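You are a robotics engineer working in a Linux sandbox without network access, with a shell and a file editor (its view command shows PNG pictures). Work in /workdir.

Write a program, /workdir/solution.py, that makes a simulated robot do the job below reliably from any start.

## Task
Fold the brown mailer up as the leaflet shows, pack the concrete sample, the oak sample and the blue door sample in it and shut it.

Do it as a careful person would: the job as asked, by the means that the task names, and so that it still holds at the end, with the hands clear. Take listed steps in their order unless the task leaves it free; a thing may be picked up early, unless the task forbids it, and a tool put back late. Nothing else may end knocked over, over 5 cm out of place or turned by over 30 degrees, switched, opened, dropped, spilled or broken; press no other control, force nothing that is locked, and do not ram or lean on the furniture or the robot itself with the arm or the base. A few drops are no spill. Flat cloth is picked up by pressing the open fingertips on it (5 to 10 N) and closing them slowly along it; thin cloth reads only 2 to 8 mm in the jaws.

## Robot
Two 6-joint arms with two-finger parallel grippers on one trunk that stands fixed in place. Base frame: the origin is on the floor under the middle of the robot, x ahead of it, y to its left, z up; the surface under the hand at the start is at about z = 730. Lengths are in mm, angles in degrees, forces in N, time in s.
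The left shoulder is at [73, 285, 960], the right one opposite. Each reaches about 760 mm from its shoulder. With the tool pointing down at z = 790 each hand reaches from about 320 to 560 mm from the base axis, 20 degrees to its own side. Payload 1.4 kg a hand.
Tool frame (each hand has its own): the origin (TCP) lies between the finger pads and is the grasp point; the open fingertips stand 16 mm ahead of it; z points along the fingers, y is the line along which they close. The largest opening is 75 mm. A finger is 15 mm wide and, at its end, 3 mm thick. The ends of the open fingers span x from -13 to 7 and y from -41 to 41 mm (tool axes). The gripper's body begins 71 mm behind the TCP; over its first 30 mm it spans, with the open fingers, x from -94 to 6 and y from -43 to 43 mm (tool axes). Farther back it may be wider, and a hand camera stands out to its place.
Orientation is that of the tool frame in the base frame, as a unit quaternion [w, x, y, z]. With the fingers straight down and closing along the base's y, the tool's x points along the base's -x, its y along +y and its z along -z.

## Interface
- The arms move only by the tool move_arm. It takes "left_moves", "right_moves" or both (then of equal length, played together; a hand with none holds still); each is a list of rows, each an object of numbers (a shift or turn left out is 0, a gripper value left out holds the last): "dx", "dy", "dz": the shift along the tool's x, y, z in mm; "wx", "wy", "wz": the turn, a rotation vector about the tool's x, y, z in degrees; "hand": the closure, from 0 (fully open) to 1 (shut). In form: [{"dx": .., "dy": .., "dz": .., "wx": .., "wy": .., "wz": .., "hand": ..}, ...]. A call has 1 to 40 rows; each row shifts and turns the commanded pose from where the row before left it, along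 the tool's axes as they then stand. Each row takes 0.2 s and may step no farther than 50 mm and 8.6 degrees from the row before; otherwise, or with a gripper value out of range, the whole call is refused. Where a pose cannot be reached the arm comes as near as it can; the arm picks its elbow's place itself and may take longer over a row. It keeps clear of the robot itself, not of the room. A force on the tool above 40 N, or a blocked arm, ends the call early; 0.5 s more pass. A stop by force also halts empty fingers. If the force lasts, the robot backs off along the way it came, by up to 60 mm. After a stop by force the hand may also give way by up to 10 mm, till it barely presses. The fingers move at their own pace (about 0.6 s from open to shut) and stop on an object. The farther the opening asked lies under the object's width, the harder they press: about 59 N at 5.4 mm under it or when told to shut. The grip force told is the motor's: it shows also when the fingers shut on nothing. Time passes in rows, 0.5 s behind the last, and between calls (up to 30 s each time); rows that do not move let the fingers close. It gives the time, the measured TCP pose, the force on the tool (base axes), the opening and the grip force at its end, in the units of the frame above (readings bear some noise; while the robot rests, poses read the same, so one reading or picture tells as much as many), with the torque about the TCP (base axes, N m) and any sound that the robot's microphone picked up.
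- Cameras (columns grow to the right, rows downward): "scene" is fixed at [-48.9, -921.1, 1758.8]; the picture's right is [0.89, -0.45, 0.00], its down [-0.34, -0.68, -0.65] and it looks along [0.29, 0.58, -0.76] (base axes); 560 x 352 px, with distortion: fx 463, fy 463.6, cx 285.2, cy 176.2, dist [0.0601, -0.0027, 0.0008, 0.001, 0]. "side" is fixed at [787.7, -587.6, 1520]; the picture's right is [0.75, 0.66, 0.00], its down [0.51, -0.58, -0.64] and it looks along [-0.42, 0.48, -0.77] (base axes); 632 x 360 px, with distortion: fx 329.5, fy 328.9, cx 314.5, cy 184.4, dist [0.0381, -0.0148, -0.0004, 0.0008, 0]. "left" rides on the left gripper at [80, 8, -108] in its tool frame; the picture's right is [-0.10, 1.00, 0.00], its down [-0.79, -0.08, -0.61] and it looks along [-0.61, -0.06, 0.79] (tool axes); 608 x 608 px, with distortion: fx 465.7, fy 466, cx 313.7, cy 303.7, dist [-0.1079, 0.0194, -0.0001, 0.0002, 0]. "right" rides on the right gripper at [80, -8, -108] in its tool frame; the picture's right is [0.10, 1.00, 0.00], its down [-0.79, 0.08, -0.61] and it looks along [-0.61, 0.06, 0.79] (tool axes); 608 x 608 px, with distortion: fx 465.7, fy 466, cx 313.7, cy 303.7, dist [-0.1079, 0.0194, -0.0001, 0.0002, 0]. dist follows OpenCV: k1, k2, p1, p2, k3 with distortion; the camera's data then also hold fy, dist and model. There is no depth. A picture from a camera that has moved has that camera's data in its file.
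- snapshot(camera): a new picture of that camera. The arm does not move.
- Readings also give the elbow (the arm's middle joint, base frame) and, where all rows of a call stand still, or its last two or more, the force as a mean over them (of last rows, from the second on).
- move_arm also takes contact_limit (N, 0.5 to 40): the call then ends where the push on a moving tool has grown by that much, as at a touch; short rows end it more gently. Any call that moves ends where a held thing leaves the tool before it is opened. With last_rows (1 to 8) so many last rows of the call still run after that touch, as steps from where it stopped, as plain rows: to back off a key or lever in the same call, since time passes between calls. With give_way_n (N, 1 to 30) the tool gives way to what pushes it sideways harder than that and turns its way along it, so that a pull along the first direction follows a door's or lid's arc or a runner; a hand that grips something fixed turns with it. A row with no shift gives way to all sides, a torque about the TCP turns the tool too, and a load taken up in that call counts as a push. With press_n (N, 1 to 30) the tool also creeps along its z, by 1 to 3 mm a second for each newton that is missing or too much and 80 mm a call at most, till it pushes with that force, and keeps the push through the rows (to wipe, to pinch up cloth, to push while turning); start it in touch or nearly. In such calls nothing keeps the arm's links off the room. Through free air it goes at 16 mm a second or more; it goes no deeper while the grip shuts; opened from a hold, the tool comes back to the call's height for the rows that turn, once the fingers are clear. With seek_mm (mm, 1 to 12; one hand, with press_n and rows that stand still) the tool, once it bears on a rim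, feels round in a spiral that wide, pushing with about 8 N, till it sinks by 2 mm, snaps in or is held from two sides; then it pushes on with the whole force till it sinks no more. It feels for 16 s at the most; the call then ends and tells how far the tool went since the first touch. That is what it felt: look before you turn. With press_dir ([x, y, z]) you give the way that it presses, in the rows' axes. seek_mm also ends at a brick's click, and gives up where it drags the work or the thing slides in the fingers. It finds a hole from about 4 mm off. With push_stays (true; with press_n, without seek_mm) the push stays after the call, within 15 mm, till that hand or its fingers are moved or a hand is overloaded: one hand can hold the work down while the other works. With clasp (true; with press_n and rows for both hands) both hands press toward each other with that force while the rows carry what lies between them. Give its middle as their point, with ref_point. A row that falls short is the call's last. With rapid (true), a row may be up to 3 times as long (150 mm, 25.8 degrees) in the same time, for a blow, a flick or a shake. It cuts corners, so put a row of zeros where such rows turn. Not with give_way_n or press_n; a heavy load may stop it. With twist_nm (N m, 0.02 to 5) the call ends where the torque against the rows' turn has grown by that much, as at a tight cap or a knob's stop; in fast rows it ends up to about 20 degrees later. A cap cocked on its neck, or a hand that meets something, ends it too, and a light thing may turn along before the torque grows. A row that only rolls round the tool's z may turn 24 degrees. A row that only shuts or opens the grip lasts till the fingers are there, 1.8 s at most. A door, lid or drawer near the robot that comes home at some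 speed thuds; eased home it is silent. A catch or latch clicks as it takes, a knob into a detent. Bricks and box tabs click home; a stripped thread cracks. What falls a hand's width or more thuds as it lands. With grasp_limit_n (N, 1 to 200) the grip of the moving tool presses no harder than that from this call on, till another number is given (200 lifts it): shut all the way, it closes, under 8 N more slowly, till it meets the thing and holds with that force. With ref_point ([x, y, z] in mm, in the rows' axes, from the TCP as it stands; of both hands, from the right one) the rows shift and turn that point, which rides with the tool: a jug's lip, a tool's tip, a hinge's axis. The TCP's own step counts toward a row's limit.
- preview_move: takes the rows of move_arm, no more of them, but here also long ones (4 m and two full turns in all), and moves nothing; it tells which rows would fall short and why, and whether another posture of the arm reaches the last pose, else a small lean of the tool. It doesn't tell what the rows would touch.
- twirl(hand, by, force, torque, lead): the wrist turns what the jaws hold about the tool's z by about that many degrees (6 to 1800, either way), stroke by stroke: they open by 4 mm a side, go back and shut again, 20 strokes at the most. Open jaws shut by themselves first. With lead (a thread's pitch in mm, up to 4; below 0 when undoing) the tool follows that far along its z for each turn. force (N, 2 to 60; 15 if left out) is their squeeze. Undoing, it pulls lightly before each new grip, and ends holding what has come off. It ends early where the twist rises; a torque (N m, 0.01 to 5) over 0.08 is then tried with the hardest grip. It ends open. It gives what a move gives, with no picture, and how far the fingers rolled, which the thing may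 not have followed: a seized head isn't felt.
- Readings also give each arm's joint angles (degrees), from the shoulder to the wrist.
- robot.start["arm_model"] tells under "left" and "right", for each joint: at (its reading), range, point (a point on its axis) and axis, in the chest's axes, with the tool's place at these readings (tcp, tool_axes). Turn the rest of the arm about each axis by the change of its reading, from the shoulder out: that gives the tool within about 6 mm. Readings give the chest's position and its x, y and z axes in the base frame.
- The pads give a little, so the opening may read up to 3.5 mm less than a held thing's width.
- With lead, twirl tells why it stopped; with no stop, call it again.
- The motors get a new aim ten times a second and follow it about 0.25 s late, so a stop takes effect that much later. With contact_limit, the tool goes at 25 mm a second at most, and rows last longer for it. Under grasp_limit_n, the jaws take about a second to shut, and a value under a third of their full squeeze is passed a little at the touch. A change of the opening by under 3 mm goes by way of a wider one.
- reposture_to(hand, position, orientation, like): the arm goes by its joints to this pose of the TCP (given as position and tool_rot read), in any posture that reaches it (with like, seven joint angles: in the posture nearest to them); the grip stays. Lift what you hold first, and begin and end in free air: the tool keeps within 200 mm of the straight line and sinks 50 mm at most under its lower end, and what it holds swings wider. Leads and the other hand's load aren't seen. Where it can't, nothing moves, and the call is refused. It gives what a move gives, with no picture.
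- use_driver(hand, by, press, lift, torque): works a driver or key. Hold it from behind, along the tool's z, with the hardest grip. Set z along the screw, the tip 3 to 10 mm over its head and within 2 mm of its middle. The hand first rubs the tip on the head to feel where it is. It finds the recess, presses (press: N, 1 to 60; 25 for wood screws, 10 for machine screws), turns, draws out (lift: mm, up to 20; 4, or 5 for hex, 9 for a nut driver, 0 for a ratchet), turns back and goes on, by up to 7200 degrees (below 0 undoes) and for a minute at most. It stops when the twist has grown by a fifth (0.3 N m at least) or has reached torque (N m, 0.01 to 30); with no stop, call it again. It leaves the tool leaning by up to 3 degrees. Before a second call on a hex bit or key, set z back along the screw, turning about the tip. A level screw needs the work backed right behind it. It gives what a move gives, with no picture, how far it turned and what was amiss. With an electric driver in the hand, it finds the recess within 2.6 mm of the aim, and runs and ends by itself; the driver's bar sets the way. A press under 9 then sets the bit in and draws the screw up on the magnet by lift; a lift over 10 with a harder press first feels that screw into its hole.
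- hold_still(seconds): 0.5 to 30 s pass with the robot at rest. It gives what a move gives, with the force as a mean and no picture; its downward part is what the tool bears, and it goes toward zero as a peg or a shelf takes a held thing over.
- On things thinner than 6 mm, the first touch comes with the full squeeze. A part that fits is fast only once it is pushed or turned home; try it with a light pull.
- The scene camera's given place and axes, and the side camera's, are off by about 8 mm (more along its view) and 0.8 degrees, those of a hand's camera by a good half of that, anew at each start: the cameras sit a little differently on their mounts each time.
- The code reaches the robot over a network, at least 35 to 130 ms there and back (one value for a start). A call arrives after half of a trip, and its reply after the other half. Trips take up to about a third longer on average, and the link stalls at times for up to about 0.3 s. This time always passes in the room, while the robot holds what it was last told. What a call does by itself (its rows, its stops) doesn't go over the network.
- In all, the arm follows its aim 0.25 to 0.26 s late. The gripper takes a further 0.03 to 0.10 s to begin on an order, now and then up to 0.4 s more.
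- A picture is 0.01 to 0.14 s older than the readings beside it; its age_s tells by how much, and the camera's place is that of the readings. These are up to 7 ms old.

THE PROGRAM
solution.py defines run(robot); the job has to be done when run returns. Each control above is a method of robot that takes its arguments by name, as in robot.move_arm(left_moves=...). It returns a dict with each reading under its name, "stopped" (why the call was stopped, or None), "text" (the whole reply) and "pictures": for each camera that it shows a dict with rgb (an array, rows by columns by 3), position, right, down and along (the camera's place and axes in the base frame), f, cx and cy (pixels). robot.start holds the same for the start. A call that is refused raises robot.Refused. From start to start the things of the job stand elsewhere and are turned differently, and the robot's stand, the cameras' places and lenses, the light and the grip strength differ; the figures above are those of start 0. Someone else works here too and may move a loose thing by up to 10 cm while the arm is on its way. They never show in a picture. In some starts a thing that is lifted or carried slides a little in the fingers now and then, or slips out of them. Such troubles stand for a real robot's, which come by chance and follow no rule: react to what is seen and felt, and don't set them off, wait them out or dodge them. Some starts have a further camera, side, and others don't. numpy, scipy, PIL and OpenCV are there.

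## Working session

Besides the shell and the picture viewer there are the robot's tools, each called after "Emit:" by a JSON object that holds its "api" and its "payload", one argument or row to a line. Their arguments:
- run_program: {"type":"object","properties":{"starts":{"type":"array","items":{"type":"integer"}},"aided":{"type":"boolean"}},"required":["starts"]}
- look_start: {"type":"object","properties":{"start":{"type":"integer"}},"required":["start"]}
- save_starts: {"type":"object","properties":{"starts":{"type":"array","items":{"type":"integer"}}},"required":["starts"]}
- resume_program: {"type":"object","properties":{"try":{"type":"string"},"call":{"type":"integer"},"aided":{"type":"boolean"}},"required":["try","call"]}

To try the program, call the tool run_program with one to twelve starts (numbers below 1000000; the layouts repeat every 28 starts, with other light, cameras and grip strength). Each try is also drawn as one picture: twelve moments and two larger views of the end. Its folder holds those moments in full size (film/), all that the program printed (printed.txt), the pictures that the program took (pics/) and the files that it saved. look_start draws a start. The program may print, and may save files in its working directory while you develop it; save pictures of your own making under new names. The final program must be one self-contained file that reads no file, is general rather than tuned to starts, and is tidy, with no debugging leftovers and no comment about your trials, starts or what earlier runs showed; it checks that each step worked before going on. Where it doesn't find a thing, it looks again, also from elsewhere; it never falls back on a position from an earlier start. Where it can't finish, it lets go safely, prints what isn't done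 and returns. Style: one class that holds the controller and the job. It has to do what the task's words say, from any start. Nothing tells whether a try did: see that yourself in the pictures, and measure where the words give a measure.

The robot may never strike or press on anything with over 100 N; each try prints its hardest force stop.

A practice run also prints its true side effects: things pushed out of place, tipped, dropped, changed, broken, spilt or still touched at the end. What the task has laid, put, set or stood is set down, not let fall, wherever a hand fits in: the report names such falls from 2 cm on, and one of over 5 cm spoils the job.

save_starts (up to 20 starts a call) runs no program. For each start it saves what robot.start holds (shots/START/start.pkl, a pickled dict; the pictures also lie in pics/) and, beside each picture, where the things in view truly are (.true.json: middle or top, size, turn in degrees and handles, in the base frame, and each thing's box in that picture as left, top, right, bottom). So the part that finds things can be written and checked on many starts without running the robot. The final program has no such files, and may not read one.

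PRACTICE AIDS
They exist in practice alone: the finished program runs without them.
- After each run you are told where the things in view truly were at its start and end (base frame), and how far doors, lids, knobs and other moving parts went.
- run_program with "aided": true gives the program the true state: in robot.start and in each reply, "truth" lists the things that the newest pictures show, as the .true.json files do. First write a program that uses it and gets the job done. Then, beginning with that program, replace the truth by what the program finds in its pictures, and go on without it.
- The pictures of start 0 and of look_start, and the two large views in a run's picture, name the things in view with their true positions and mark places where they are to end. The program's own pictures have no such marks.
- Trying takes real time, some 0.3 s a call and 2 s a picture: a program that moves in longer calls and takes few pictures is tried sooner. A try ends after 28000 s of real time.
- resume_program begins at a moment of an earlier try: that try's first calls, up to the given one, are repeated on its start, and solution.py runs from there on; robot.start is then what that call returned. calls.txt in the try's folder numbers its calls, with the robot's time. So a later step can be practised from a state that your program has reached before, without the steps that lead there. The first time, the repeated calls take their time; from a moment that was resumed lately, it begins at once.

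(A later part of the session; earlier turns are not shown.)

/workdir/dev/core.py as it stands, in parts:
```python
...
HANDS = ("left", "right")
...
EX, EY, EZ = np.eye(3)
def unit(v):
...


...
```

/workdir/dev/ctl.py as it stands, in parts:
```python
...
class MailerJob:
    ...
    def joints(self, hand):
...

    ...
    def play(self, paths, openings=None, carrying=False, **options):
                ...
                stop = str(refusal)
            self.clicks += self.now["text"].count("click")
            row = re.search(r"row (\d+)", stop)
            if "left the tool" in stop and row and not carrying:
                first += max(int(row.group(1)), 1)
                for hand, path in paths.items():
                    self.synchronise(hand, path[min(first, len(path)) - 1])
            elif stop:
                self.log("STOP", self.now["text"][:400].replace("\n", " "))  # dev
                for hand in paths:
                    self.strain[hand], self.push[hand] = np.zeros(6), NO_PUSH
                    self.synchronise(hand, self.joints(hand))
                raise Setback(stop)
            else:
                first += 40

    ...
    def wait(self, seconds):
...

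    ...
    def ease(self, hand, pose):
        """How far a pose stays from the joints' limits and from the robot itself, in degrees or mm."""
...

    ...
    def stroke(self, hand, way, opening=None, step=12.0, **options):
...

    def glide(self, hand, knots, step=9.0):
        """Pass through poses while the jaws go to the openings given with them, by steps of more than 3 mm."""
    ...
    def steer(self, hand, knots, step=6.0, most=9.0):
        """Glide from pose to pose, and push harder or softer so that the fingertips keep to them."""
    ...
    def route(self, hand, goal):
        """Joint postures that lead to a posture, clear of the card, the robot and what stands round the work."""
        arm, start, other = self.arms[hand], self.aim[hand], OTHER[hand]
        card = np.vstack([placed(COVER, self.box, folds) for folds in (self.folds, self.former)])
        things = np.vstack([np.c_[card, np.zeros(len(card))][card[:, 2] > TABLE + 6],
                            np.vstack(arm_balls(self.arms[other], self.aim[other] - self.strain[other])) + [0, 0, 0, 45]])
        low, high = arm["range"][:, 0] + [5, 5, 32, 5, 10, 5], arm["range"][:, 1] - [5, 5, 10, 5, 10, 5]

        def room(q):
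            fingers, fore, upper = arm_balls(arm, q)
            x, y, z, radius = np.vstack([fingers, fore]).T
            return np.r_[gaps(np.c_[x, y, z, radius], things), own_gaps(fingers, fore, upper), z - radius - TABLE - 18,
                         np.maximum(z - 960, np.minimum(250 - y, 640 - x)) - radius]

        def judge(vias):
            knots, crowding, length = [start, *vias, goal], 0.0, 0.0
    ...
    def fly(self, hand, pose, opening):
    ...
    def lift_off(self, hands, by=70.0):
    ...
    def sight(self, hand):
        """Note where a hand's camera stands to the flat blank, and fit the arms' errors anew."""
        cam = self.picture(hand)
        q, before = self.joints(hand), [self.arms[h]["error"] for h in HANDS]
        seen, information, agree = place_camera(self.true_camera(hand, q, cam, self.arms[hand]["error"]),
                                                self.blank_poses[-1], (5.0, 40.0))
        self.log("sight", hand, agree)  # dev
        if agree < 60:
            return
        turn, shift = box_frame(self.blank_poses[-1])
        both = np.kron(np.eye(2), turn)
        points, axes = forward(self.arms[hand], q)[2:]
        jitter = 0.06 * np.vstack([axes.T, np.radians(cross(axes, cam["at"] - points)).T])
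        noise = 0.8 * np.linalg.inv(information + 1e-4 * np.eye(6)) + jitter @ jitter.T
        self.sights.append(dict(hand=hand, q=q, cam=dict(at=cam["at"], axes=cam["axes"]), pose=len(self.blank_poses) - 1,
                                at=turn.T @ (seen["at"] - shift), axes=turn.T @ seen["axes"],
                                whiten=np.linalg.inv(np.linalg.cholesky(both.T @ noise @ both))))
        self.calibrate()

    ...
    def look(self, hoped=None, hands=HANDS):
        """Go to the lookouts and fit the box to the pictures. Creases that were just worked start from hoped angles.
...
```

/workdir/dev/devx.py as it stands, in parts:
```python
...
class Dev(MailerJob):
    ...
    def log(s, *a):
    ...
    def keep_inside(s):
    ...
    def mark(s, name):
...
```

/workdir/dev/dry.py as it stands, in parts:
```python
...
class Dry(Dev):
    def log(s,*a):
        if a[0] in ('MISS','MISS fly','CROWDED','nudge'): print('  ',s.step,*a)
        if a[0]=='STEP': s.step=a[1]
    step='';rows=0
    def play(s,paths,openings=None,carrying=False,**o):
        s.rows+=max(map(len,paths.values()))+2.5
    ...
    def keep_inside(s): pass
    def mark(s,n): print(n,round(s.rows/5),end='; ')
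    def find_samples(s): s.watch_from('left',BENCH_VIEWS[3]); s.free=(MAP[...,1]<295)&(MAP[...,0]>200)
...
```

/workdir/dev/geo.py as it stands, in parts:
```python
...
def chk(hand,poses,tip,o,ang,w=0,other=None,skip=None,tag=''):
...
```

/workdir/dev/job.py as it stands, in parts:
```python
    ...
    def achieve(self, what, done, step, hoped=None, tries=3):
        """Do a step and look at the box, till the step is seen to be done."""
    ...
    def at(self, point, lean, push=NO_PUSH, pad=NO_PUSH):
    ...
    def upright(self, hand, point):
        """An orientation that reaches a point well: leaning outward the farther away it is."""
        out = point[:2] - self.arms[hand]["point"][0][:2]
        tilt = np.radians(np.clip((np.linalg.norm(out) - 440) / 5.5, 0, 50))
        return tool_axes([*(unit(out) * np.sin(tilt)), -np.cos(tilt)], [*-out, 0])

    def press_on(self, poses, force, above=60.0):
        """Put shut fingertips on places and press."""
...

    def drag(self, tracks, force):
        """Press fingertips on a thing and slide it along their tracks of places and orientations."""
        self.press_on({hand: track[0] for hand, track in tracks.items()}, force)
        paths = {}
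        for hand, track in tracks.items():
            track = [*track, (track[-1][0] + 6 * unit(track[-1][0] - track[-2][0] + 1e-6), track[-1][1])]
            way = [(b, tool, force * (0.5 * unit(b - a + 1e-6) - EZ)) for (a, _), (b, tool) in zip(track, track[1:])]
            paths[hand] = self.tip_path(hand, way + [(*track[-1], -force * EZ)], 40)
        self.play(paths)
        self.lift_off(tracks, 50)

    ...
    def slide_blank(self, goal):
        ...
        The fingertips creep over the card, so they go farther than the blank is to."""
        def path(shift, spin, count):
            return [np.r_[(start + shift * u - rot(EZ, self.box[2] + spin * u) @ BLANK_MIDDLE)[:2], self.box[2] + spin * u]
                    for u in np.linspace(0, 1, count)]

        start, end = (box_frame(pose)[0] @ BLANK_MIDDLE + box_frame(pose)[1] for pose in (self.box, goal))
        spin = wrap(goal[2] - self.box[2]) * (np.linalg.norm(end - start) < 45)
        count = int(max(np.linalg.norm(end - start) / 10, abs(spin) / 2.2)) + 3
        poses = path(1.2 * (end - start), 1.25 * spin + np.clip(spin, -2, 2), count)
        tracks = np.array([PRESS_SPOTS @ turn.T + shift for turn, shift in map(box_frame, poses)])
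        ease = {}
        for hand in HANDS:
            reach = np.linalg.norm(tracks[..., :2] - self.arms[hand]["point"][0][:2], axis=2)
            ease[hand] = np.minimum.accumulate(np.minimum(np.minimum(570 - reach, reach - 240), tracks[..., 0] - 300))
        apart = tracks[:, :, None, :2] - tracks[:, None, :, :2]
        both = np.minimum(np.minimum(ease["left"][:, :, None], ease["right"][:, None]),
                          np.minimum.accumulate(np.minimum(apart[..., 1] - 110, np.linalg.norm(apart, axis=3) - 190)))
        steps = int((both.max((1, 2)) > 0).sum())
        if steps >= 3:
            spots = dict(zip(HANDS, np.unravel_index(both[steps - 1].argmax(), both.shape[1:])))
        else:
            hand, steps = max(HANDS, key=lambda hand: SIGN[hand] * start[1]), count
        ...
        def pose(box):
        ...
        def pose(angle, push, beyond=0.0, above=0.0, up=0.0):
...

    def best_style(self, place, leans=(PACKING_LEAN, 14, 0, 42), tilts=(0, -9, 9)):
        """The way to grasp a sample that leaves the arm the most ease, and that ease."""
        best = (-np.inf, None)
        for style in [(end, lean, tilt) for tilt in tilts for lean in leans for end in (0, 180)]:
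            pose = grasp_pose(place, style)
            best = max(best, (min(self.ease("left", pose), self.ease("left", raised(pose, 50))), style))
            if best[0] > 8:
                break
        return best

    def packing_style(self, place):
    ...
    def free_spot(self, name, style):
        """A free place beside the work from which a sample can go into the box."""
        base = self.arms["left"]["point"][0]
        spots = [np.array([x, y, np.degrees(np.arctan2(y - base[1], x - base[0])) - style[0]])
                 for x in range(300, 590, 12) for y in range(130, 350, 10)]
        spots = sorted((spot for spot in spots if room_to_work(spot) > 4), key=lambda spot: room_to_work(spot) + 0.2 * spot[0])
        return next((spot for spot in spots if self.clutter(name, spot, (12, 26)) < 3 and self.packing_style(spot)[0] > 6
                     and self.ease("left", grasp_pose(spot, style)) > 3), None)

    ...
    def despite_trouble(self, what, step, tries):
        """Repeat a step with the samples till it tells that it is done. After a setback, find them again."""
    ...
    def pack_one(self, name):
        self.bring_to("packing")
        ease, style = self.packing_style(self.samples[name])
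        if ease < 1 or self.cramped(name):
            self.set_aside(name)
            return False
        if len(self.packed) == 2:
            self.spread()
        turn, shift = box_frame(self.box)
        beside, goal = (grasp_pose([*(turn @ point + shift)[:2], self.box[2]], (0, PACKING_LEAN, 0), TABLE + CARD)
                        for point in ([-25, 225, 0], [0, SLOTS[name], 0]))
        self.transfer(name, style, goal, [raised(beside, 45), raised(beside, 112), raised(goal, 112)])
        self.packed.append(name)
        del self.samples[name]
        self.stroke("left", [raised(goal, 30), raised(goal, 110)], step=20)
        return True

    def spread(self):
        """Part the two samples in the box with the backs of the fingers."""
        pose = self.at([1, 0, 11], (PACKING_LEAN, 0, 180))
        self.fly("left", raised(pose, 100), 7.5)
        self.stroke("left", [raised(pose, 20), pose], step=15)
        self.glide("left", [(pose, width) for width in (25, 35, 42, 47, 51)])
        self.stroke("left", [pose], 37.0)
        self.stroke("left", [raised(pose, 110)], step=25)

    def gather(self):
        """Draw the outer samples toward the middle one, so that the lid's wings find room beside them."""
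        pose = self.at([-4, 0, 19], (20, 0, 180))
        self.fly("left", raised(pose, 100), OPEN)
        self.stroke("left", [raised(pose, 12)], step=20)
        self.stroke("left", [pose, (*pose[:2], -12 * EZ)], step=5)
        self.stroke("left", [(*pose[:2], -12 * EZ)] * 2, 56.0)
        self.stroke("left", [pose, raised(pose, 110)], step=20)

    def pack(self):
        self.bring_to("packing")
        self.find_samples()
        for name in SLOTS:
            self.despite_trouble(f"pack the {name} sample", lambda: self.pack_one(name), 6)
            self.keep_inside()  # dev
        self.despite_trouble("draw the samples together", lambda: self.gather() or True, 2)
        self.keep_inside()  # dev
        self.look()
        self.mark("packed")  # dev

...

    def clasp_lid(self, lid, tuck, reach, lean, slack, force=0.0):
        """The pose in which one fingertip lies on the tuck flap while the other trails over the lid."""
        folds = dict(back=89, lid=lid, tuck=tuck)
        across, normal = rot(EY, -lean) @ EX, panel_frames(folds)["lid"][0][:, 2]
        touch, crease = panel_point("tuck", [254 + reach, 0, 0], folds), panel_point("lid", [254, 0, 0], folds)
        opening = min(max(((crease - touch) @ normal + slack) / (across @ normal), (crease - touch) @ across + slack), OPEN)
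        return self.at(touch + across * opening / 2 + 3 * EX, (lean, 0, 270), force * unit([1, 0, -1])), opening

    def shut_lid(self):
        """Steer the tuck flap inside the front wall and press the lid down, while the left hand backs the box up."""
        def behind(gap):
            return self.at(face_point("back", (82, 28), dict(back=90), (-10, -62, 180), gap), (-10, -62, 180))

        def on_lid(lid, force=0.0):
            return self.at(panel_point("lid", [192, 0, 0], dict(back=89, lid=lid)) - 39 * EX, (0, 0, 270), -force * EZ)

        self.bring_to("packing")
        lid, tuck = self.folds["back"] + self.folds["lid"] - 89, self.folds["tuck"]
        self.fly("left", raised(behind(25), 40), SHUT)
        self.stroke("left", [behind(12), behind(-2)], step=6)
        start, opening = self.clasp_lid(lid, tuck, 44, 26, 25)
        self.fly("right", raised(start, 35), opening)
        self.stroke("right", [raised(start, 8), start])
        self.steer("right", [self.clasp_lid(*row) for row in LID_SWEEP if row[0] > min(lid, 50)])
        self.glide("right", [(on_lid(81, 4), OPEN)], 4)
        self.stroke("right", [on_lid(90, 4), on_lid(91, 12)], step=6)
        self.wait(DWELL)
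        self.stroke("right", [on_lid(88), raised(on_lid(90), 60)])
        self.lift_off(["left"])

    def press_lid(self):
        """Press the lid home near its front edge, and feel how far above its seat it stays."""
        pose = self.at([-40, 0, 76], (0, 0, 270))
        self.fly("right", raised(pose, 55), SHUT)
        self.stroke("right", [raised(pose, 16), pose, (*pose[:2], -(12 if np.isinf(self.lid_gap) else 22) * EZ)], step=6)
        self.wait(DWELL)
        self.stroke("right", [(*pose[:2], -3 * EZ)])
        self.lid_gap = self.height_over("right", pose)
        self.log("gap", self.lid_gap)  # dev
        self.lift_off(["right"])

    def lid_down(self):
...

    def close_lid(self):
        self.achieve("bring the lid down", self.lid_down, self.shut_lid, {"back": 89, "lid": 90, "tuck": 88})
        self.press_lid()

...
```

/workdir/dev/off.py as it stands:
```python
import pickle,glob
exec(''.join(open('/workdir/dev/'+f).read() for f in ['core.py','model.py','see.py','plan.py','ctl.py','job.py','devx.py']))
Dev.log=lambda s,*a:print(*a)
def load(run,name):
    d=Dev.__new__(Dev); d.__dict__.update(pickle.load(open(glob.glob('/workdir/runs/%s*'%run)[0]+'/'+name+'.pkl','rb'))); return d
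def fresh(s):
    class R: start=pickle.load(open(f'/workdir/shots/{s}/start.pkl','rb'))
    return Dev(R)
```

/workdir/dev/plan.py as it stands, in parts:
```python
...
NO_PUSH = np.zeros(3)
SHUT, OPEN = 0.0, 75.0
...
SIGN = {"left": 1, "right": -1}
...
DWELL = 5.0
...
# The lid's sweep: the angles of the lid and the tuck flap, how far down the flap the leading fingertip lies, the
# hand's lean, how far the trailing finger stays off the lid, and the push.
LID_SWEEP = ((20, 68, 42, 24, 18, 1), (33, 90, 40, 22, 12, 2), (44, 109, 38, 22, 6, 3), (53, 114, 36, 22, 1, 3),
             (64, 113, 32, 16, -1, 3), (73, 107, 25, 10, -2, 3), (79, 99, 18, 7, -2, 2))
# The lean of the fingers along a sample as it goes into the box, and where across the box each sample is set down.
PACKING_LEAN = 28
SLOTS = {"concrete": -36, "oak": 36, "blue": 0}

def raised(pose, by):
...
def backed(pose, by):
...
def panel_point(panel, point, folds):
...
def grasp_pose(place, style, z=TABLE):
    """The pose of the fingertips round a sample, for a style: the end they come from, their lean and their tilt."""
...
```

```bash
cd /workdir/dev; cat > c.py <<'E'
exec(open('geo.py').read())
ang={'front':86,'back':88,'lid':-4,'tuck':12,**{s+' '+k:v for s in ('left','right') for k,v in (('outer',90),('top',83),('inner',97),('front ear',90),('back ear',90))}}
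P=[(385,-40,0),(398,-28,4),(372,-52,-4)]
for hand in ('right','left'):
  for y in (60,-60):
    for o in ((0,0,270),(0,0,90),(10,0,180),(0,0,180),(0,0,225),(0,0,135),(15,0,180)):
        chk(hand,P,(-6,y,19),o,ang,skip=('floor',))
E
python c.py
```

```text
 r [-6. 60. 19.] (0, 0, 270) m [32. 29. 35.] cl-16 left top tg46 oc99 arm38 beam156 [ 49.  60.  65.  56.  90. -41.]
 r [-6. 60. 19.] (0, 0, 90) m [-13.  -9. -17.] cl12 lid tg46 oc99 arm34 beam156 [ 41.  46.  91.  43.  90. 131.]
 r [-6. 60. 19.] (10, 0, 180) m [46. 44. 48.] cl-15 lid tg45 oc99 arm26 beam82 [44. 51. 79. 42. 83. 44.]
 r [-6. 60. 19.] (0, 0, 180) m [32. 27. 36.] cl-30 lid tg46 oc99 arm-10 beam104 [41. 60. 65. 56. 90. 41.]
 r [-6. 60. 19.] (0, 0, 225) m [29. 19. 33.] cl-24 lid tg46 oc99 arm4 beam123 [45. 63. 58. 59. 90.  0.]
 r [-6. 60. 19.] (0, 0, 135) m [33. 35. 30.] cl-24 lid tg46 oc99 arm3 beam123 [40. 53. 78. 49. 90. 85.]
 r [-6. 60. 19.] (15, 0, 180) m [53. 51. 54.] cl-7 lid tg44 oc99 arm43 beam72 [46. 48. 86. 35. 79. 45.]
 r [ -6. -60.  19.] (0, 0, 270) m [48. 45. 51.] cl12 lid tg46 oc99 arm34 beam156 [ 37.  42.  98.  40.  90. -53.]
 r [ -6. -60.  19.] (0, 0, 90) m [ 2.  6. -2.] cl-16 right top tg46 oc99 arm38 beam156 [ 26.  35. 112.  33.  90. 116.]
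 r [ -6. -60.  19.] (10, 0, 180) m [60. 57. 62.] cl-15 lid tg45 oc99 arm27 beam82 [ 31.  37. 106.  28.  85.  31.]
 r [ -6. -60.  19.] (0, 0, 180) m [46. 42. 49.] cl-30 lid tg46 oc99 arm-9 beam104 [29. 45. 93. 42. 90. 29.]
 r [ -6. -60.  19.] (0, 0, 225) m [45. 42. 48.] cl-26 lid tg46 oc99 arm3 beam123 [ 33.  46.  91.  43.  90. -12.]
 r [ -6. -60.  19.] (0, 0, 135) m [47. 46. 44.] cl-24 lid tg46 oc99 arm4 beam123 [ 26.  40. 102.  38.  90.  71.]
 r [ -6. -60.  19.] (15, 0, 180) m [64. 64. 58.] cl-7 lid tg44 oc99 arm43 beam72 [ 32.  34. 111.  21.  82.  32.]
 l [-6. 60. 19.] (0, 0, 270) m [ -8. -11.  -6.] cl-16 left top tg46 oc99 arm38 beam156 [ -36.   42.   99.   39.   90. -126.]
 l [-6. 60. 19.] (0, 0, 90) m [39. 39. 39.] cl12 lid tg46 oc99 arm34 beam156 [-45.  53.  78.  49.  90.  45.]
 l [-6. 60. 19.] (10, 0, 180) m [52. 51. 52.] cl-15 lid tg45 oc99 arm27 beam82 [-40.  46.  90.  36.  96. -40.]
 l [-6. 60. 19.] (0, 0, 180) m [38. 38. 38.] cl-30 lid tg46 oc99 arm-10 beam104 [-38.  54.  77.  50.  90. -38.]
 l [-6. 60. 19.] (0, 0, 225) m [38. 36. 40.] cl-24 lid tg46 oc99 arm4 beam123 [-35.  48.  88.  45.  90. -80.]
 l [-6. 60. 19.] (0, 0, 135) m [36. 36. 36.] cl-24 lid tg46 oc99 arm3 beam123 [-42.  56.  72.  52.  90.   3.]
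 l [-6. 60. 19.] (15, 0, 180) m [58. 58. 58.] cl-7 lid tg44 oc99 arm43 beam72 [-42.  43.  96.  30. 100. -41.]
 l [ -6. -60.  19.] (0, 0, 270) m [-20. -22. -18.] cl12 lid tg46 oc99 arm34 beam156 [ -48.   58.   68.   54.   90. -138.]
 l [ -6. -60.  19.] (0, 0, 90) m [-10. -12.  -8.] cl-16 right top tg46 oc99 arm38 beam156 [-54.  85.  14.  81.  90.  36.]
 l [ -6. -60.  19.] (10, 0, 180) m [18. 17. 19.] cl-15 lid tg45 oc99 arm25 beam82 [-50.  67.  48.  58.  98. -50.]
 l [ -6. -60.  19.] (0, 0, 180) m [-5. -6. -4.] cl-30 lid tg46 oc99 arm-9 beam104 [-48.  85.  14.  81.  90. -48.]
 l [ -6. -60.  19.] (0, 0, 225) m [20. 20. 20.] cl-26 lid tg46 oc99 arm3 beam123 [-46.  67.  50.  63.  90. -91.]
 l [ -6. -60.  19.] (0, 0, 135) m [-17. -18. -16.] cl-24 lid tg46 oc99 arm4 beam123 [-51.  85.  14.  81.  90.  -6.]
 l [ -6. -60.  19.] (15, 0, 180) m [30. 28. 31.] cl-7 lid tg44 oc99 arm43 beam72 [-52.  63.  57.  50. 102. -51.]
```

```bash
cd /workdir/runs; for s in 30 31 34 35 36 39; do echo == $s; awk '/MARK bent/,0' 067_start$s/log.txt | grep -E "shut_lid.* r\(|LOOK|press_lid r" | cut -c1-130 | sed 's/shut_lid>//; s/steer>//' | head -16; done
```

```text
== 30
1086    fly r(30 1 261) e(-2 1 -1) F(-2 -3 -2) w50  
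1087    shut_lid r(32 1 226) e(-0 1 -1) F(1 0 1) w50 tuck=52 
1089    glide r(14 -1 204) e(4 -1 1) F(1 1 2) w56 lid=19 tuck=65 
1091    glide r(-9 -2 169) e(-1 -2 3) F(-2 -1 4) w54 lid=33 tuck=85 
1093    glide r(-25 -3 133) e(-7 -3 -3) F(-3 -1 5) w38 lid=46 tuck=107 
1094    glide r(-21 -1 121) e(-0 -1 -0) F(-2 1 5) w39 lid=50 tuck=120 
1095    glide r(-14 1 105) e(8 1 1) F(-5 -3 5) w46 lid=54 tuck=129 
1096    glide r(-10 4 94) e(11 4 3) F(-2 -3 5) w60 lid=55 tuck=128 
1097    glide r(-12 3 89) e(9 3 4) F(1 1 7) w66 lid=61 tuck=122 
1099    glide r(-19 2 88) e(14 2 2) F(-1 -0 7) w75 lid=66 tuck=109 
1100    shut_lid r(-20 3 79) e(14 3 3) F(-2 2 18) w75 lid=77 tuck=107 
1108    shut_lid r(-33 -1 135) e(1 -1 -2) F(-0 -0 -1) w75 lid=74 tuck=100 
1121 LOOK 31 [394.4 -40.5  -0.4] off [ 1.7 -5.5  0.4] n [0.] back=91+2 front=87+1 lid=74-0 tuck=100-8
1128    close_lid>press_lid r(-43 1 71) e(-3 1 -5) F(-0 -1 7) w0 lid=91 tuck=88 
1135    close_lid>press_lid r(-42 0 73) e(-2 0 -3) F(-0 1 -0) w0  
1140 LOOK 32 [393.9 -40.7  -0.4] off [ 2.2 -5.3  0.4] n [0.] back=91+2 front=87+3 lid=91-2 tuck=88-1
== 31
1110    fly r(31 2 261) e(-1 2 0) F(2 3 2) w51  
1112    shut_lid r(32 0 225) e(-1 0 -1) F(2 2 1) w51 lid=8 tuck=54 
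1114    glide r(14 -0 206) e(4 -0 3) F(1 1 3) w57 lid=18 tuck=65 
1116    glide r(-9 -2 166) e(-2 -2 -0) F(-2 -1 4) w54 lid=34 tuck=90 
1118    glide r(-23 -2 134) e(-5 -2 -2) F(-4 0 5) w38 box(1 -1 0) lid=47 tuck=108 
1119    glide r(-21 -2 122) e(-1 -2 1) F(-3 0 4) w39 lid=51 tuck=115 
1120    glide r(-16 0 104) e(5 0 1) F(-4 -3 4) w48 box(3 -2 1) lid=57 tuck=122 
1121    glide r(-10 2 95) e(11 2 3) F(-4 -2 6) w60 lid=58 tuck=123 
1122    glide r(-17 2 87) e(4 2 1) F(-3 -2 6) w67 lid=69 tuck=112 
1123    glide r(-23 3 87) e(10 3 1) F(-2 -3 4) w74 lid=72 tuck=101 
1125    shut_lid r(-26 2 72) e(8 2 -4) F(1 -2 7) w74 lid=91 tuck=88 
1133    shut_lid r(-33 -1 137) e(0 -1 -0) F(-1 -2 -1) w74  
1146 LOOK 30 [402.3 -39.7   0.3] off [-1.3 -2.3 -0.3] n [0.] front=86-0 back=91+2 lid=91-3 tuck=88-1
1154    close_lid>press_lid r(-42 3 71) e(-2 3 -5) F(-3 -2 7) w0  
1161    close_lid>press_lid r(-41 1 73) e(-1 1 -3) F(1 2 -0) w0  
1166 LOOK 31 [402.2 -40.5   0.2] off [-1.2 -1.5 -0.2] n [0.] front=86-0 back=91+1 lid=91-8 tuck=88+1
== 34
1120    fly r(28 2 262) e(-3 2 1) F(-3 -4 -3) w51  
1121    shut_lid r(29 1 226) e(-2 1 0) F(3 3 2) w51  
1123    glide r(14 -1 205) e(3 -1 2) F(1 1 1) w56 lid=18 tuck=65 
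1125    glide r(-9 -2 166) e(-1 -2 -0) F(-1 0 4) w53 lid=34 tuck=92 
1127    glide r(-22 -2 135) e(-5 -2 -1) F(-3 -1 4) w38 lid=43 tuck=112 
1129    glide r(-19 -1 121) e(2 -1 1) F(-2 0 5) w40 lid=47 tuck=124 
1130    glide r(-16 1 105) e(6 1 2) F(-3 -2 3) w48 lid=53 tuck=127 
1132    glide r(-11 3 93) e(9 3 2) F(-1 -1 6) w63 lid=55 tuck=125 Lw=89 
1133    glide r(-15 3 87) e(6 3 2) F(1 2 9) w66 lid=64 tuck=123 
1134    glide r(-19 2 88) e(13 2 2) F(-0 -2 7) w75 lid=66 tuck=112 
1136    shut_lid r(-21 2 81) e(13 2 5) F(-3 2 22) w75 lid=73 tuck=113 
1144    shut_lid r(-33 -1 137) e(1 -1 -0) F(-1 -1 -1) w74 box(-6 2 1) lid=62 tuck=103 
1157 LOOK 32 [395.9 -40.2  -0.8] off [-4.   1.1 -0.2] n [0.] front=86+1 back=91+2 lid=62-1 tuck=103+3
1167    fly r(-23 1 136) e(3 1 4) F(-1 -3 1) w53 lid=66 tuck=102 
1169    shut_lid r(-25 -0 99) e(1 -0 2) F(-0 -1 3) w54 lid=84 tuck=95 
1170    glide r(-17 1 120) e(4 1 -0) F(-1 -1 -0) w40  
== 35
1040    fly r(30 -0 260) e(-1 -0 -1) F(-3 -2 -2) w51  
1042    shut_lid r(31 1 227) e(-1 1 1) F(1 0 2) w51  
1044    glide r(14 -0 203) e(3 0 1) F(0 1 2) w56 lid=17 tuck=67 
1046    glide r(-7 -2 167) e(1 -2 2) F(-0 1 4) w53 lid=31 tuck=91 
1047    glide r(-22 -3 136) e(-4 -3 -0) F(-2 -0 5) w38 lid=43 tuck=107 
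1049    glide r(-23 -1 119) e(-2 -1 -2) F(-3 -0 4) w39 lid=50 tuck=116 
1050    glide r(-17 0 103) e(5 0 0) F(-3 -4 4) w48 lid=55 tuck=122 
1051    glide r(-11 2 95) e(9 2 3) F(-3 -4 5) w60 lid=56 tuck=124 
1052    glide r(-18 2 87) e(3 2 2) F(-3 -2 7) w67 lid=65 tuck=113 
1053    glide r(-24 2 86) e(9 2 0) F(-0 -0 4) w75 lid=72 tuck=101 
1055    shut_lid r(-27 4 71) e(7 4 -5) F(3 1 8) w75 lid=91 tuck=88 
1062    shut_lid r(-33 -1 135) e(1 -1 -2) F(-0 0 -0) w75  
1075 LOOK 30 [392.9 -41.6  -0.2] off [ 0.1 -2.4  0.2] n [0.2] front=86+0 back=91+1 lid=91-1 tuck=88-13
1082    close_lid>press_lid r(-42 3 70) e(-2 3 -6) F(1 1 6) w0  
1089    close_lid>press_lid r(-41 1 73) e(-1 1 -3) F(2 1 -1) w0  
1094 LOOK 31 [393.1 -41.7  -0.2] off [-0.1 -2.3  0.2] n [0.2] front=86+0 back=91+1 lid=91-2 tuck=88-13
== 36
1040    fly r(32 -1 262) e(-4 -1 -0) F(-2 -3 -1) w50  
1041    shut_lid r(34 -2 226) e(-2 -2 -1) F(1 2 1) w50 tuck=54 
1043    glide r(12 -1 204) e(2 -1 2) F(2 1 3) w56 lid=18 tuck=64 
1045    glide r(-6 -2 166) e(1 -2 0) F(1 2 4) w52 lid=30 tuck=92 
1047    glide r(-20 -2 133) e(-3 -2 -3) F(-0 3 3) w37 lid=43 tuck=112 
1048    glide r(-23 -1 123) e(-2 -1 2) F(-3 0 5) w39 lid=48 
1050    glide r(-15 2 104) e(6 2 0) F(-3 -0 4) w47 Rw=89 lid=54 tuck=125 
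1051    glide r(-10 3 95) e(11 3 4) F(-1 -2 4) w59 tuck=124 
1052    glide r(-15 3 89) e(6 3 4) F(-1 -1 5) w66 lid=62 tuck=116 
1054    glide r(-22 3 86) e(11 3 0) F(3 3 5) w75 lid=70 tuck=102 
1055    shut_lid r(-26 4 70) e(7 4 -6) F(-0 -3 5) w75 lid=91 tuck=88 
1063    shut_lid r(-34 -1 138) e(0 -1 1) F(2 4 1) w74  
1077 LOOK 29 [391.8 -41.8  -0.3] off [-0.8  0.8  0.3] n [0.] front=87+1 back=91+1 lid=91-3 tuck=88-1
1084    close_lid>press_lid r(-42 3 70) e(-2 3 -6) F(2 2 6) w0  
1091    close_lid>press_lid r(-41 1 72) e(-1 1 -4) F(1 2 -0) w0  
1097 LOOK 30 [391.7 -41.5  -0.3] off [-0.7  0.5  0.3] n [0.] front=87+1 back=91+1 lid=91-4 tuck=88-0
== 39
1185    fly r(32 -2 263) e(-1 -2 1) F(1 1 2) w50  
1187    shut_lid r(33 0 228) e(-0 0 1) F(1 0 1) w50  
1188    glide r(14 -1 204) e(4 -1 2) F(2 0 2) w56 lid=19 tuck=64 
1191    glide r(-10 -2 166) e(-2 -2 0) F(-1 -0 3) w53 lid=34 tuck=88 
1192    glide r(-23 -4 134) e(-5 -4 -2) F(-4 -1 4) w37 lid=46 tuck=108 
1194    glide r(-19 -1 121) e(2 -1 1) F(-2 0 4) w39 lid=49 tuck=121 
1196    glide r(-13 3 106) e(9 3 3) F(-4 -2 5) w46 lid=52 tuck=129 
1197    glide r(-10 5 95) e(11 5 3) F(-1 -1 4) w59 lid=55 tuck=126 
1198    glide r(-17 4 86) e(4 4 1) F(1 4 7) w67 lid=67 tuck=119 
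1200    glide r(-21 3 87) e(12 3 1) F(-1 -1 6) w75 lid=68 tuck=106 
1201    shut_lid r(-23 3 78) e(11 3 2) F(-2 1 16) w75 lid=79 tuck=103 
1209    shut_lid r(-35 -1 136) e(-1 -1 -1) F(-1 -1 -1) w75 lid=79 tuck=98 
1223 LOOK 34 [391.  -41.3  -0.7] off [-0.   5.3  0.7] n [0.] front=86-0 back=91+1 lid=79+0 tuck=98-7
1231    close_lid>press_lid r(-44 -2 83) e(-4 -2 7) F(-2 1 28) w0 lid=81 tuck=96 
1238    close_lid>press_lid r(-43 -1 86) e(-3 -1 10) F(-2 3 23) w0  
1243 LOOK 35 [391.  -41.   -0.6] off [-0.   4.   0.6] n [0.1] front=86-1 back=91+1 lid=81+8 tuck=96-9
```

```bash
cd /workdir/dev; for f in plan ctl job see; do cp $f.py ${f}_v3.py; done
python - <<'E'
import re
def sub(f,a,b):
    s=open(f).read(); assert s.count(a)==1,(f,a,s.count(a)); open(f,'w').write(s.replace(a,b))
# route
sub('ctl.py',"""                         np.maximum(z - 960, np.minimum(250 - y, 640 - x)) - radius]""","""                         0.3 * (np.maximum(z - 960, np.minimum(250 - y, 640 - x)) - radius) + 14]""")
sub('ctl.py',"""        low, high = arm["range"][:, 0] + [5, 5, 32, 5, 10, 5], arm["range"][:, 1] - [5, 5, 10, 5, 10, 5]
""","""        low = np.maximum(arm["range"][:, 0] + [5, 5, 32, 5, 10, 5], np.minimum(start, goal) - [20, 35, 35, 35, 35, 35])
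        high = np.minimum(arm["range"][:, 1] - [5, 5, 10, 5, 10, 5], np.maximum(start, goal) + [20, 35, 35, 35, 35, 35])
""")
sub('ctl.py','''self.log("STOP", self.now["text"][:400].replace("\\n", " "))''','''self.log("STOP", stop, *re.findall(r".*out of reach.*", self.now["text"]))''')
sub('ctl.py',"""        q, before = self.joints(hand), [self.arms[h]["error"] for h in HANDS]
""","""        q = self.joints(hand)
""")
# slide
sub('job.py',"np.clip((np.linalg.norm(out) - 440) / 5.5, 0, 50)","np.clip((np.linalg.norm(out) - 470) / 4.5, 0, 50)")
sub('job.py',"path(1.2 * (end - start), 1.25 * spin + np.clip(spin, -2, 2), count)","path(1.08 * (end - start), 1.4 * spin + np.clip(spin, -2, 2), count)")
sub('job.py',"tracks[..., 0] - 300))","tracks[..., 0] - 335))")
# drag with height
sub('job.py','''    def drag(self, tracks, force):
        """Press fingertips on a thing and slide it along their tracks of places and orientations."""
        self.press_on({hand: track[0] for hand, track in tracks.items()}, force)''','''    def drag(self, tracks, force, above=60.0):
        """Press fingertips on a thing and slide it along their tracks of places and orientations."""
        self.press_on({hand: track[0] for hand, track in tracks.items()}, force, above)''')
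sub('job.py',"self.lift_off(tracks, 50)","self.lift_off(tracks, above - 10)")
# grasp ease
sub('job.py','''            best = max(best, (min(self.ease("left", pose), self.ease("left", raised(pose, 50))), style))
''','''            best = max(best, (self.grasp_ease(pose), style))
''')
sub('job.py','''    def best_style(self, place,''','''    def grasp_ease(self, pose):
        return min(self.ease("left", knot) for knot in (pose, raised(pose, 50), backed(pose, 55), backed(pose, 90)))

    def best_style(self, place,''')
sub('job.py','''and self.ease("left", grasp_pose(spot, style)) > 3), None)''','''and self.grasp_ease(grasp_pose(spot, style)) > 3), None)''')
# gather
s=open('job.py').read(); a=s.index('    def gather(self):'); b=s.index('    def pack(self):')
s=s[:a]+'''    def gather(self, side):
        """Draw an outer sample toward the middle one, so that the lid's wing finds room beside it."""
        y = SIGN[side]
        self.drag({side: [self.at([-4, out * y, 19], (0, 0, 180 - 90 * y))[:2] for out in (62, 58, 55)]}, 5.0, 110)
        self.look()
        return True

'''+s[b:]
open('job.py','w').write(s)
sub('job.py','''        self.despite_trouble("draw the samples together", lambda: self.gather() or True, 2)
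        self.keep_inside()  # dev
        self.look()
''','''        self.mark("placed")  # dev
        for side in HANDS:
            self.despite_trouble("draw the samples together", lambda: self.gather(side), 2)
        self.keep_inside()  # dev
''')
sub('job.py','''        self.stroke("left", [raised(goal, 30), raised(goal, 110)], step=20)
        return True
''','''        self.stroke("left", [raised(goal, 30), raised(goal, 110)], step=20)
        self.keep_inside()  # dev
        self.look()
        return True
''')
sub('job.py','''lambda: self.pack_one(name), 6)
            self.keep_inside()  # dev
''','''lambda: self.pack_one(name), 6)
''')
sub('job.py','''        self.stroke("left", [raised(pose, 110)], step=25)
''','''        self.stroke("left", [raised(pose, 110)], step=25)
        self.look()
''')
sub('job.py',"pose = self.at([1, 0, 11], (PACKING_LEAN, 0, 180))",'pose = self.at([1, SLOTS["blue"], 11], (PACKING_LEAN, 0, 180))')
sub('plan.py','SLOTS = {"concrete": -36, "oak": 36, "blue": 0}','SLOTS = {"concrete": -37, "oak": 35, "blue": -2}')
# lid
sub('plan.py','''# hand's lean, how far the trailing finger stays off the lid, and the push.
LID_SWEEP = ((20, 68, 42, 24, 18, 1), (33, 90, 40, 22, 12, 2), (44, 109, 38, 22, 6, 3), (53, 114, 36, 22, 1, 3),
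             (64, 113, 32, 16, -1, 3), (73, 107, 25, 10, -2, 3), (79, 99, 18, 7, -2, 2))''','''# hand's lean, how far the trailing finger stays off the lid, and the push along the box and down.
LID_SWEEP = ((20, 68, 42, 24, 18, 1, 1), (33, 90, 40, 22, 12, 1.5, 2), (44, 109, 38, 22, 6, 2.5, 3),
             (53, 114, 36, 22, 1, 2, 3), (64, 113, 32, 16, -1, 0, 3.5), (73, 107, 25, 10, -2, -2, 4.5),
             (79, 99, 18, 7, -2, -3.5, 5.5))''')
sub('job.py',"def clasp_lid(self, lid, tuck, reach, lean, slack, force=0.0):","def clasp_lid(self, lid, tuck, reach, lean, slack, along=0.0, down=0.0):")
sub('job.py',"(lean, 0, 270), force * unit([1, 0, -1])), opening","(lean, 0, 270), [along, 0, -down]), opening")
sub('job.py','''        def on_lid(lid, force=0.0):
            return self.at(panel_point("lid", [192, 0, 0], dict(back=89, lid=lid)) - 39 * EX, (0, 0, 270), -force * EZ)
''','''        def on_lid(lid, push=NO_PUSH):
            return self.at(panel_point("lid", [192, 0, 0], dict(back=89, lid=lid)) - 39 * EX, (0, 0, 270), push)
''')
sub('job.py','''        self.steer("right", [self.clasp_lid(*row) for row in LID_SWEEP if row[0] > min(lid, 50)])
        self.glide("right", [(on_lid(81, 4), OPEN)], 4)
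        self.stroke("right", [on_lid(90, 4), on_lid(91, 12)], step=6)
        self.wait(DWELL)
''','''        self.steer("right", [*(self.clasp_lid(*row) for row in LID_SWEEP if row[0] > min(lid, 50)),
                             (on_lid(83, [-4, 0, -6]), OPEN), (on_lid(91, [-6, 0, -12]), OPEN)])
        self.stroke("right", [on_lid(91, -12 * EZ)], step=6)
        self.wait(DWELL)
''')
sub('job.py','''        pose = self.at([-40, 0, 76], (0, 0, 270))
        self.fly("right", raised(pose, 55), SHUT)
        self.stroke("right", [raised(pose, 16), pose, (*pose[:2], -(12 if np.isinf(self.lid_gap) else 22) * EZ)], step=6)
''','''        angles = np.linspace(self.folds["back"] + self.folds["lid"] - 97, 90, 4)
        *arc, pose = (self.at(panel_point("lid", [235, 0, 0], dict(back=90, lid=lid)), (0, 0, 270)) for lid in angles)
        self.fly("right", raised(arc[0], 40), SHUT)
        self.stroke("right", [*arc, pose, (*pose[:2], -(12 if np.isinf(self.lid_gap) else 22) * EZ)], step=6)
''')
sub('job.py','''    def close_lid(self):
        self.achieve("bring the lid down", self.lid_down, self.shut_lid,''','''    def tucked(self):
        """Whether the lid is so low, and its flap bent so far, that the flap must stand inside the front wall."""
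        return self.lid_down() or (self.folds["back"] + self.folds["lid"] > 150 and self.folds["tuck"] > 94)

    def close_lid(self):
        self.achieve("bring the lid down", self.tucked, self.shut_lid,''')
E
cat > c.py <<'E'
exec(open('off.py').read())
print(panel_point("lid",[235,0,0],dict(back=90,lid=90)))
d=fresh(9)
for x in (323,335,345,355,365):
    for y in (180,223,260,300):
        p=np.array([x,y,np.degrees(np.arctan2(y-300,x-60))]); print(x,y,round(d.packing_style(p)[0]),end=' | ')
    print()
E
python c.py; ls ../shots | tr '\n' ' '
```

```text
[-39.2   0.   75.8]
323 180 -12 | 323 223 -20 | 323 260 -24 | 323 300 -26 | 
335 180 -1 | 335 223 -8 | 335 260 -13 | 335 300 -14 | 
345 180 4 | 345 223 0 | 345 260 -3 | 345 300 -4 | 
355 180 11 | 355 223 6 | 355 260 3 | 355 300 2 | 
365 180 18 | 365 223 13 | 365 260 10 | 365 300 9 | 
0 1 10 11 12 13 14 15 16 17 18 19 2 20 21 22 23 24 25 26 27 3 4 5 6 7 8 9 
```

```bash
cd /workdir/dev; python - <<'E'
s=open('dry.py').read()
s=s.replace("if a[0]=='STEP': s.step=a[1]","if a[0]=='STEP': s.step=a[1]\n        if a[0]=='slide': print('s%d/%d%s'%(a[2],a[3],'' if len(a[4])==2 else '*'),end=' ')\n        if a[0]=='aside': print('aside',a[1],np.round(a[2]),a[3],a[4],None if a[5] is None else np.round(a[5]),end=' ')")
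s=s.replace("def mark(s,n): print(n,round(s.rows/5),end='; ')","def mark(s,n): pass")
open('dry.py','w').write(s)
E
(timeout 560 python dry.py 0 1 2 3 4 5 6 7 8 9 10 11 12 13 > /tmp/d1.txt 2>&1 &) ; timeout 560 python dry.py 14 15 16 17 18 19 20 21 22 23 24 25 26 27 > /tmp/d2.txt 2>&1; sleep 5; cat /tmp/d1.txt /tmp/d2.txt | cut -c1-420
```

```text
start 14
aside concrete [257. 238.  65.] 21 (0, 14, 0) [360. 210. -17.] aside oak [258.  79. 228.] 16 (0, 28, 0) [576. 180. -13.] s32/32 The mailer is folded, packed and shut.
760 s sim 12 s cpu
start 15
s16/16 s30/30 The mailer is folded, packed and shut.
746 s sim 12 s cpu
start 16
aside blue [319. -27. -85.] 58 (0, 28, 0) [492. 200. -13.] aside concrete [399. 152. -26.] 40 (0, 28, 0) [360. 210. -17.] aside oak [641.  55.  -4.] 29 (0, 42, 0) [588. 180. -13.] s17/17 s23/23 The mailer is folded, packed and shut.
776 s sim 15 s cpu
start 17
aside concrete [383.  34. -21.] 34 (0, 28, 0) [360. 210. -17.] aside oak [540. 173.  59.] 27 (0, 28, 0) [456. 210. -13.] aside blue [514.  70. 257.] 21 (0, 28, 0) [552. 190. -13.] s17/17 The mailer is folded, packed and shut.
763 s sim 12 s cpu
start 18
aside concrete [437. 198.  69.] 20 (0, 28, 0) [396. 220. -13.] aside blue [614.  69. 153.] 10 (180, 28, 0) [ 492.  200. -193.] s14/14 s31/35 s6/6 The mailer is folded, packed and shut.
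790 s sim 12 s cpu
start 19
s12/12 s30/38 s10/10 The mailer is folded, packed and shut.
757 s sim 11 s cpu
start 20
aside oak [385. -35. -54.] 65 (0, 28, 0) [360. 210. -17.] aside blue [ 409. -147.  151.] 31 (180, 28, 0) [ 456.  210. -193.] aside concrete [272.   1. -26.] 8 (0, 0, 0) None s33/33* s18/18 aside concrete [272.   1. -26.] 8 (0, 0, 0) None aside concrete [272.   1. -26.] 8 (0, 0, 0) None aside concrete [272.   1. -26.] 8 (0, 0, 0) None aside concrete [272.   1. -26.] 8 (0, 0, 0) None aside concrete [272.   1. -26.] 8 (
   move the mailer MISS left [ 279.  343. 1059.] 6.8 [  0. -21. 102.  86.  91. -99.]
   move the mailer MISS left [ 274.  343. 1088.] 19.7 [  1. -24.  99.  86.  92. -99.]
546 s sim 26 s cpu
start 21
aside blue [478. 176.  21.] 64 (0, 28, 0) [444. 210. -13.] aside oak [621. 198.  58.] 24 (0, 28, -9) [540. 190. -13.] s15/15 s26/26 The mailer is folded, packed and shut.
767 s sim 13 s cpu
start 22
aside blue [487. 205. 124.] 60 (180, 28, 0) [ 360.  210. -197.] aside concrete [260.  51. -36.] 16 (0, 0, -9) [456. 210. -13.] aside oak [255. 200. -47.] 9 (0, 0, 0) None s11/11 s23/23 aside oak [255. 200. -47.] 9 (0, 0, 0) [456. 210. -13.] The mailer is folded, packed and shut.
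773 s sim 14 s cpu
start 23
aside blue [396.  81. -78.] 58 (0, 28, 0) [360. 210. -17.] aside concrete [251. 102.  61.] 27 (180, 28, 0) [ 456.  210. -193.] aside oak [550. 175.  67.] 16 (0, 28, 0) [552. 190. -13.] s13/13 s17/17 The mailer is folded, packed and shut.
780 s sim 12 s cpu
start 24
aside concrete [359. 166. 175.] 51 (180, 14, 0) [ 444.  210. -193.] aside oak [511. 124.  48.] 34 (0, 28, 0) [540. 190. -13.] aside blue [333. 278.   0.] 27 (0, 14, 0) None s10/10 s31/31 aside blue [333. 278.   0.] 27 (0, 14, 0) [360. 210. -17.] The mailer is folded, packed and shut.
779 s sim 15 s cpu
start 25
aside blue [454.  40.  11.] 56 (0, 28, 0) [384. 220. -14.] aside oak [318.  38. -32.] 30 (0, 14, 0) [492. 200. -13.] s21/21 s17/17 The mailer is folded, packed and shut.
766 s sim 12 s cpu
start 26
aside concrete [390. 152. 177.] 30 (180, 28, 0) [ 360.  210. -197.] s15/15 s26/26 The mailer is folded, packed and shut.
753 s sim 12 s cpu
start 27
aside concrete [277. 188. 164.] 8 (180, 0, 0) [ 492.  200. -193.]     nudge blue [617. 131. 242.] [-95.3 -55.    0. ] [np.float64(21.177632680173332), np.float64(56.37573460489667)]
aside blue [522.  76. 242.] 8 (0, 0, 0) None s10/10 s29/38 s11/11 aside blue [522.  76. 242.] 8 (0, 0, 0) [360. 210. -17.] The mailer is folded, packed and shut.
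798 s sim 39 s cpu
```

```bash
sleep 20; cat /tmp/d1.txt | cut -c1-520; grep -A3 "start 20" /tmp/d2.txt | cut -c400-900
```

```text
start 0
aside oak [533. 192. 209.] 56 (180, 28, 0) [ 360.  210. -197.] aside blue [241. -21.  25.] 9 (180, 28, 0) [ 456.  210. -193.] aside concrete [238.  81.  32.] 6 (180, 28, -9) [ 552.  190. -193.] s20/20 s30/47 s19/19 The mailer is folded, packed and shut.
812 s sim 15 s cpu
start 1
aside oak [421.  29. 191.] 56 (180, 28, 0) [ 492.  200. -193.] aside concrete [301. 103. 207.] 12 (180, 14, 0) [ 588.  190. -192.] s12/12 s31/50 s21/21 The mailer is folded, packed and shut.
793 s sim 16 s cpu
start 2
aside blue [453. 146.  33.] 54 (0, 28, 0) [360. 230. -13.] aside concrete [338. 134.  20.] 38 (0, 14, 0) [540. 190. -13.] s9/9 s27/27 The mailer is folded, packed and shut.
765 s sim 13 s cpu
start 3
aside blue [530. 110.  33.] 43 (0, 28, 0) [360. 210. -17.] aside oak [617. 293. -86.] 13 (180, 14, -9) [ 528.  190. -193.] s8/8 s30/47 s19/19 The mailer is folded, packed and shut.
788 s sim 17 s cpu
start 4
aside oak [273. 120. 268.] 31 (0, 28, 0) [492. 200. -13.] aside concrete [397. 180. 245.] 19 (180, 28, 0) [ 360.  210. -197.]     nudge blue [256. 253.  26.] [ 27.5 -47.6   0. ] [np.float64(32.22140453352053), np.float64(40.65043828127851)]
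aside blue [284. 205.  26.] 20 (0, 0, 0) None s28/38 s12/12 aside blue [284. 205.  26.] 20 (0, 0, 0) [360. 210. -17.] The mailer is folded, packed and shut.
792 s sim 20 s cpu
start 5
aside blue [443. 108. -26.] 54 (0, 28, 0) [384. 220. -14.]     nudge oak [193. 134. -78.] [ 95.3 -55.    0. ] [np.float64(22.496508705493685), np.float64(46.113070123120266)]
aside oak [288.  79. -78.] 34 (0, 28, 0) [492. 200. -13.] s9/9 s32/42 s12/12 The mailer is folded, packed and shut.
799 s sim 17 s cpu
start 6
aside oak [492. 190. -23.] 59 (0, 28, 0) [492. 200. -13.] aside concrete [386. 170.  -8.] 28 (0, 28, 0) [360. 210. -17.] s11/11 s18/18 The mailer is folded, packed and shut.
760 s sim 11 s cpu
start 7
aside oak [634.  52. 106.] 21 (180, 42, 9) [ 516.  200. -192.] s14/14 s31/50 s21/21 The mailer is folded, packed and shut.
780 s sim 17 s cpu
start 8
aside blue [443.  97. 187.] 63 (180, 28, 0) [ 360.  210. -197.] aside concrete [351.   5. 167.] 46 (180, 14, 0) [ 468.  210. -192.] s18/18 s31/32 The mailer is folded, packed and shut.
770 s sim 12 s cpu
start 9
aside oak [325.  15.  74.] 49 (180, 28, 0) [ 528.  190. -193.] aside concrete [411. 184. -23.] 40 (0, 28, 0) [360. 210. -17.] aside blue [622.  63. -73.] 32 (0, 42, 9) None s26/26* s29/29 aside blue [622.  63. -73.] 32 (0, 42, 9) [444. 210. -13.] The mailer is folded, packed and shut.
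775 s sim 24 s cpu
start 10
aside blue [432. 133. -59.] 56 (0, 28, 0) [360. 210. -17.] aside concrete [250. 109. -79.] 23 (0, 28, 0) [456. 210. -13.] s9/9 s30/68 s30/39 s11/11 The mailer is folded, packed and shut.
809 s sim 16 s cpu
start 11
    nudge blue [710. 123. -49.] [-47.6  27.5   0. ] [np.float64(16.36059743153596), np.float64(48.11338591837673)]
aside blue [662. 150. -49.] 23 (0, 42, 0) None s17/17 s31/35 s6/6 aside blue [662. 150. -49.] 23 (0, 42, 0) [396. 220. -13.] The mailer is folded, packed and shut.
788 s sim 39 s cpu
start 12
aside concrete [533.  77. 169.] 55 (180, 28, 0) [ 360.  210. -197.] aside blue [282. 113. 150.] 21 (180, 0, 0) [ 456.  210. -193.] aside oak [390. 101. 234.] 9 (0, 28, 0) [552. 190. -13.] s13/13 s30/62 s31/33 The mailer is folded, packed and shut.
809 s sim 13 s cpu
start 13
aside oak [341. 138. 195.] 38 (180, 14, 0) [ 360.  210. -197.] aside concrete [605. 153.  24.] 25 (0, 28, 0) [552. 190. -13.] s12/12 s32/56 s26/26 The mailer is folded, packed and shut.
794 s sim 12 s cpu

 [272.   1. -26.] 8 (0, 0, 0) None aside concrete [272.   1. -26.] 8 (0, 0, 0) None Stopped: I could not pack the concrete sample. Not done: packing the samples, shutting the mailer.
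```

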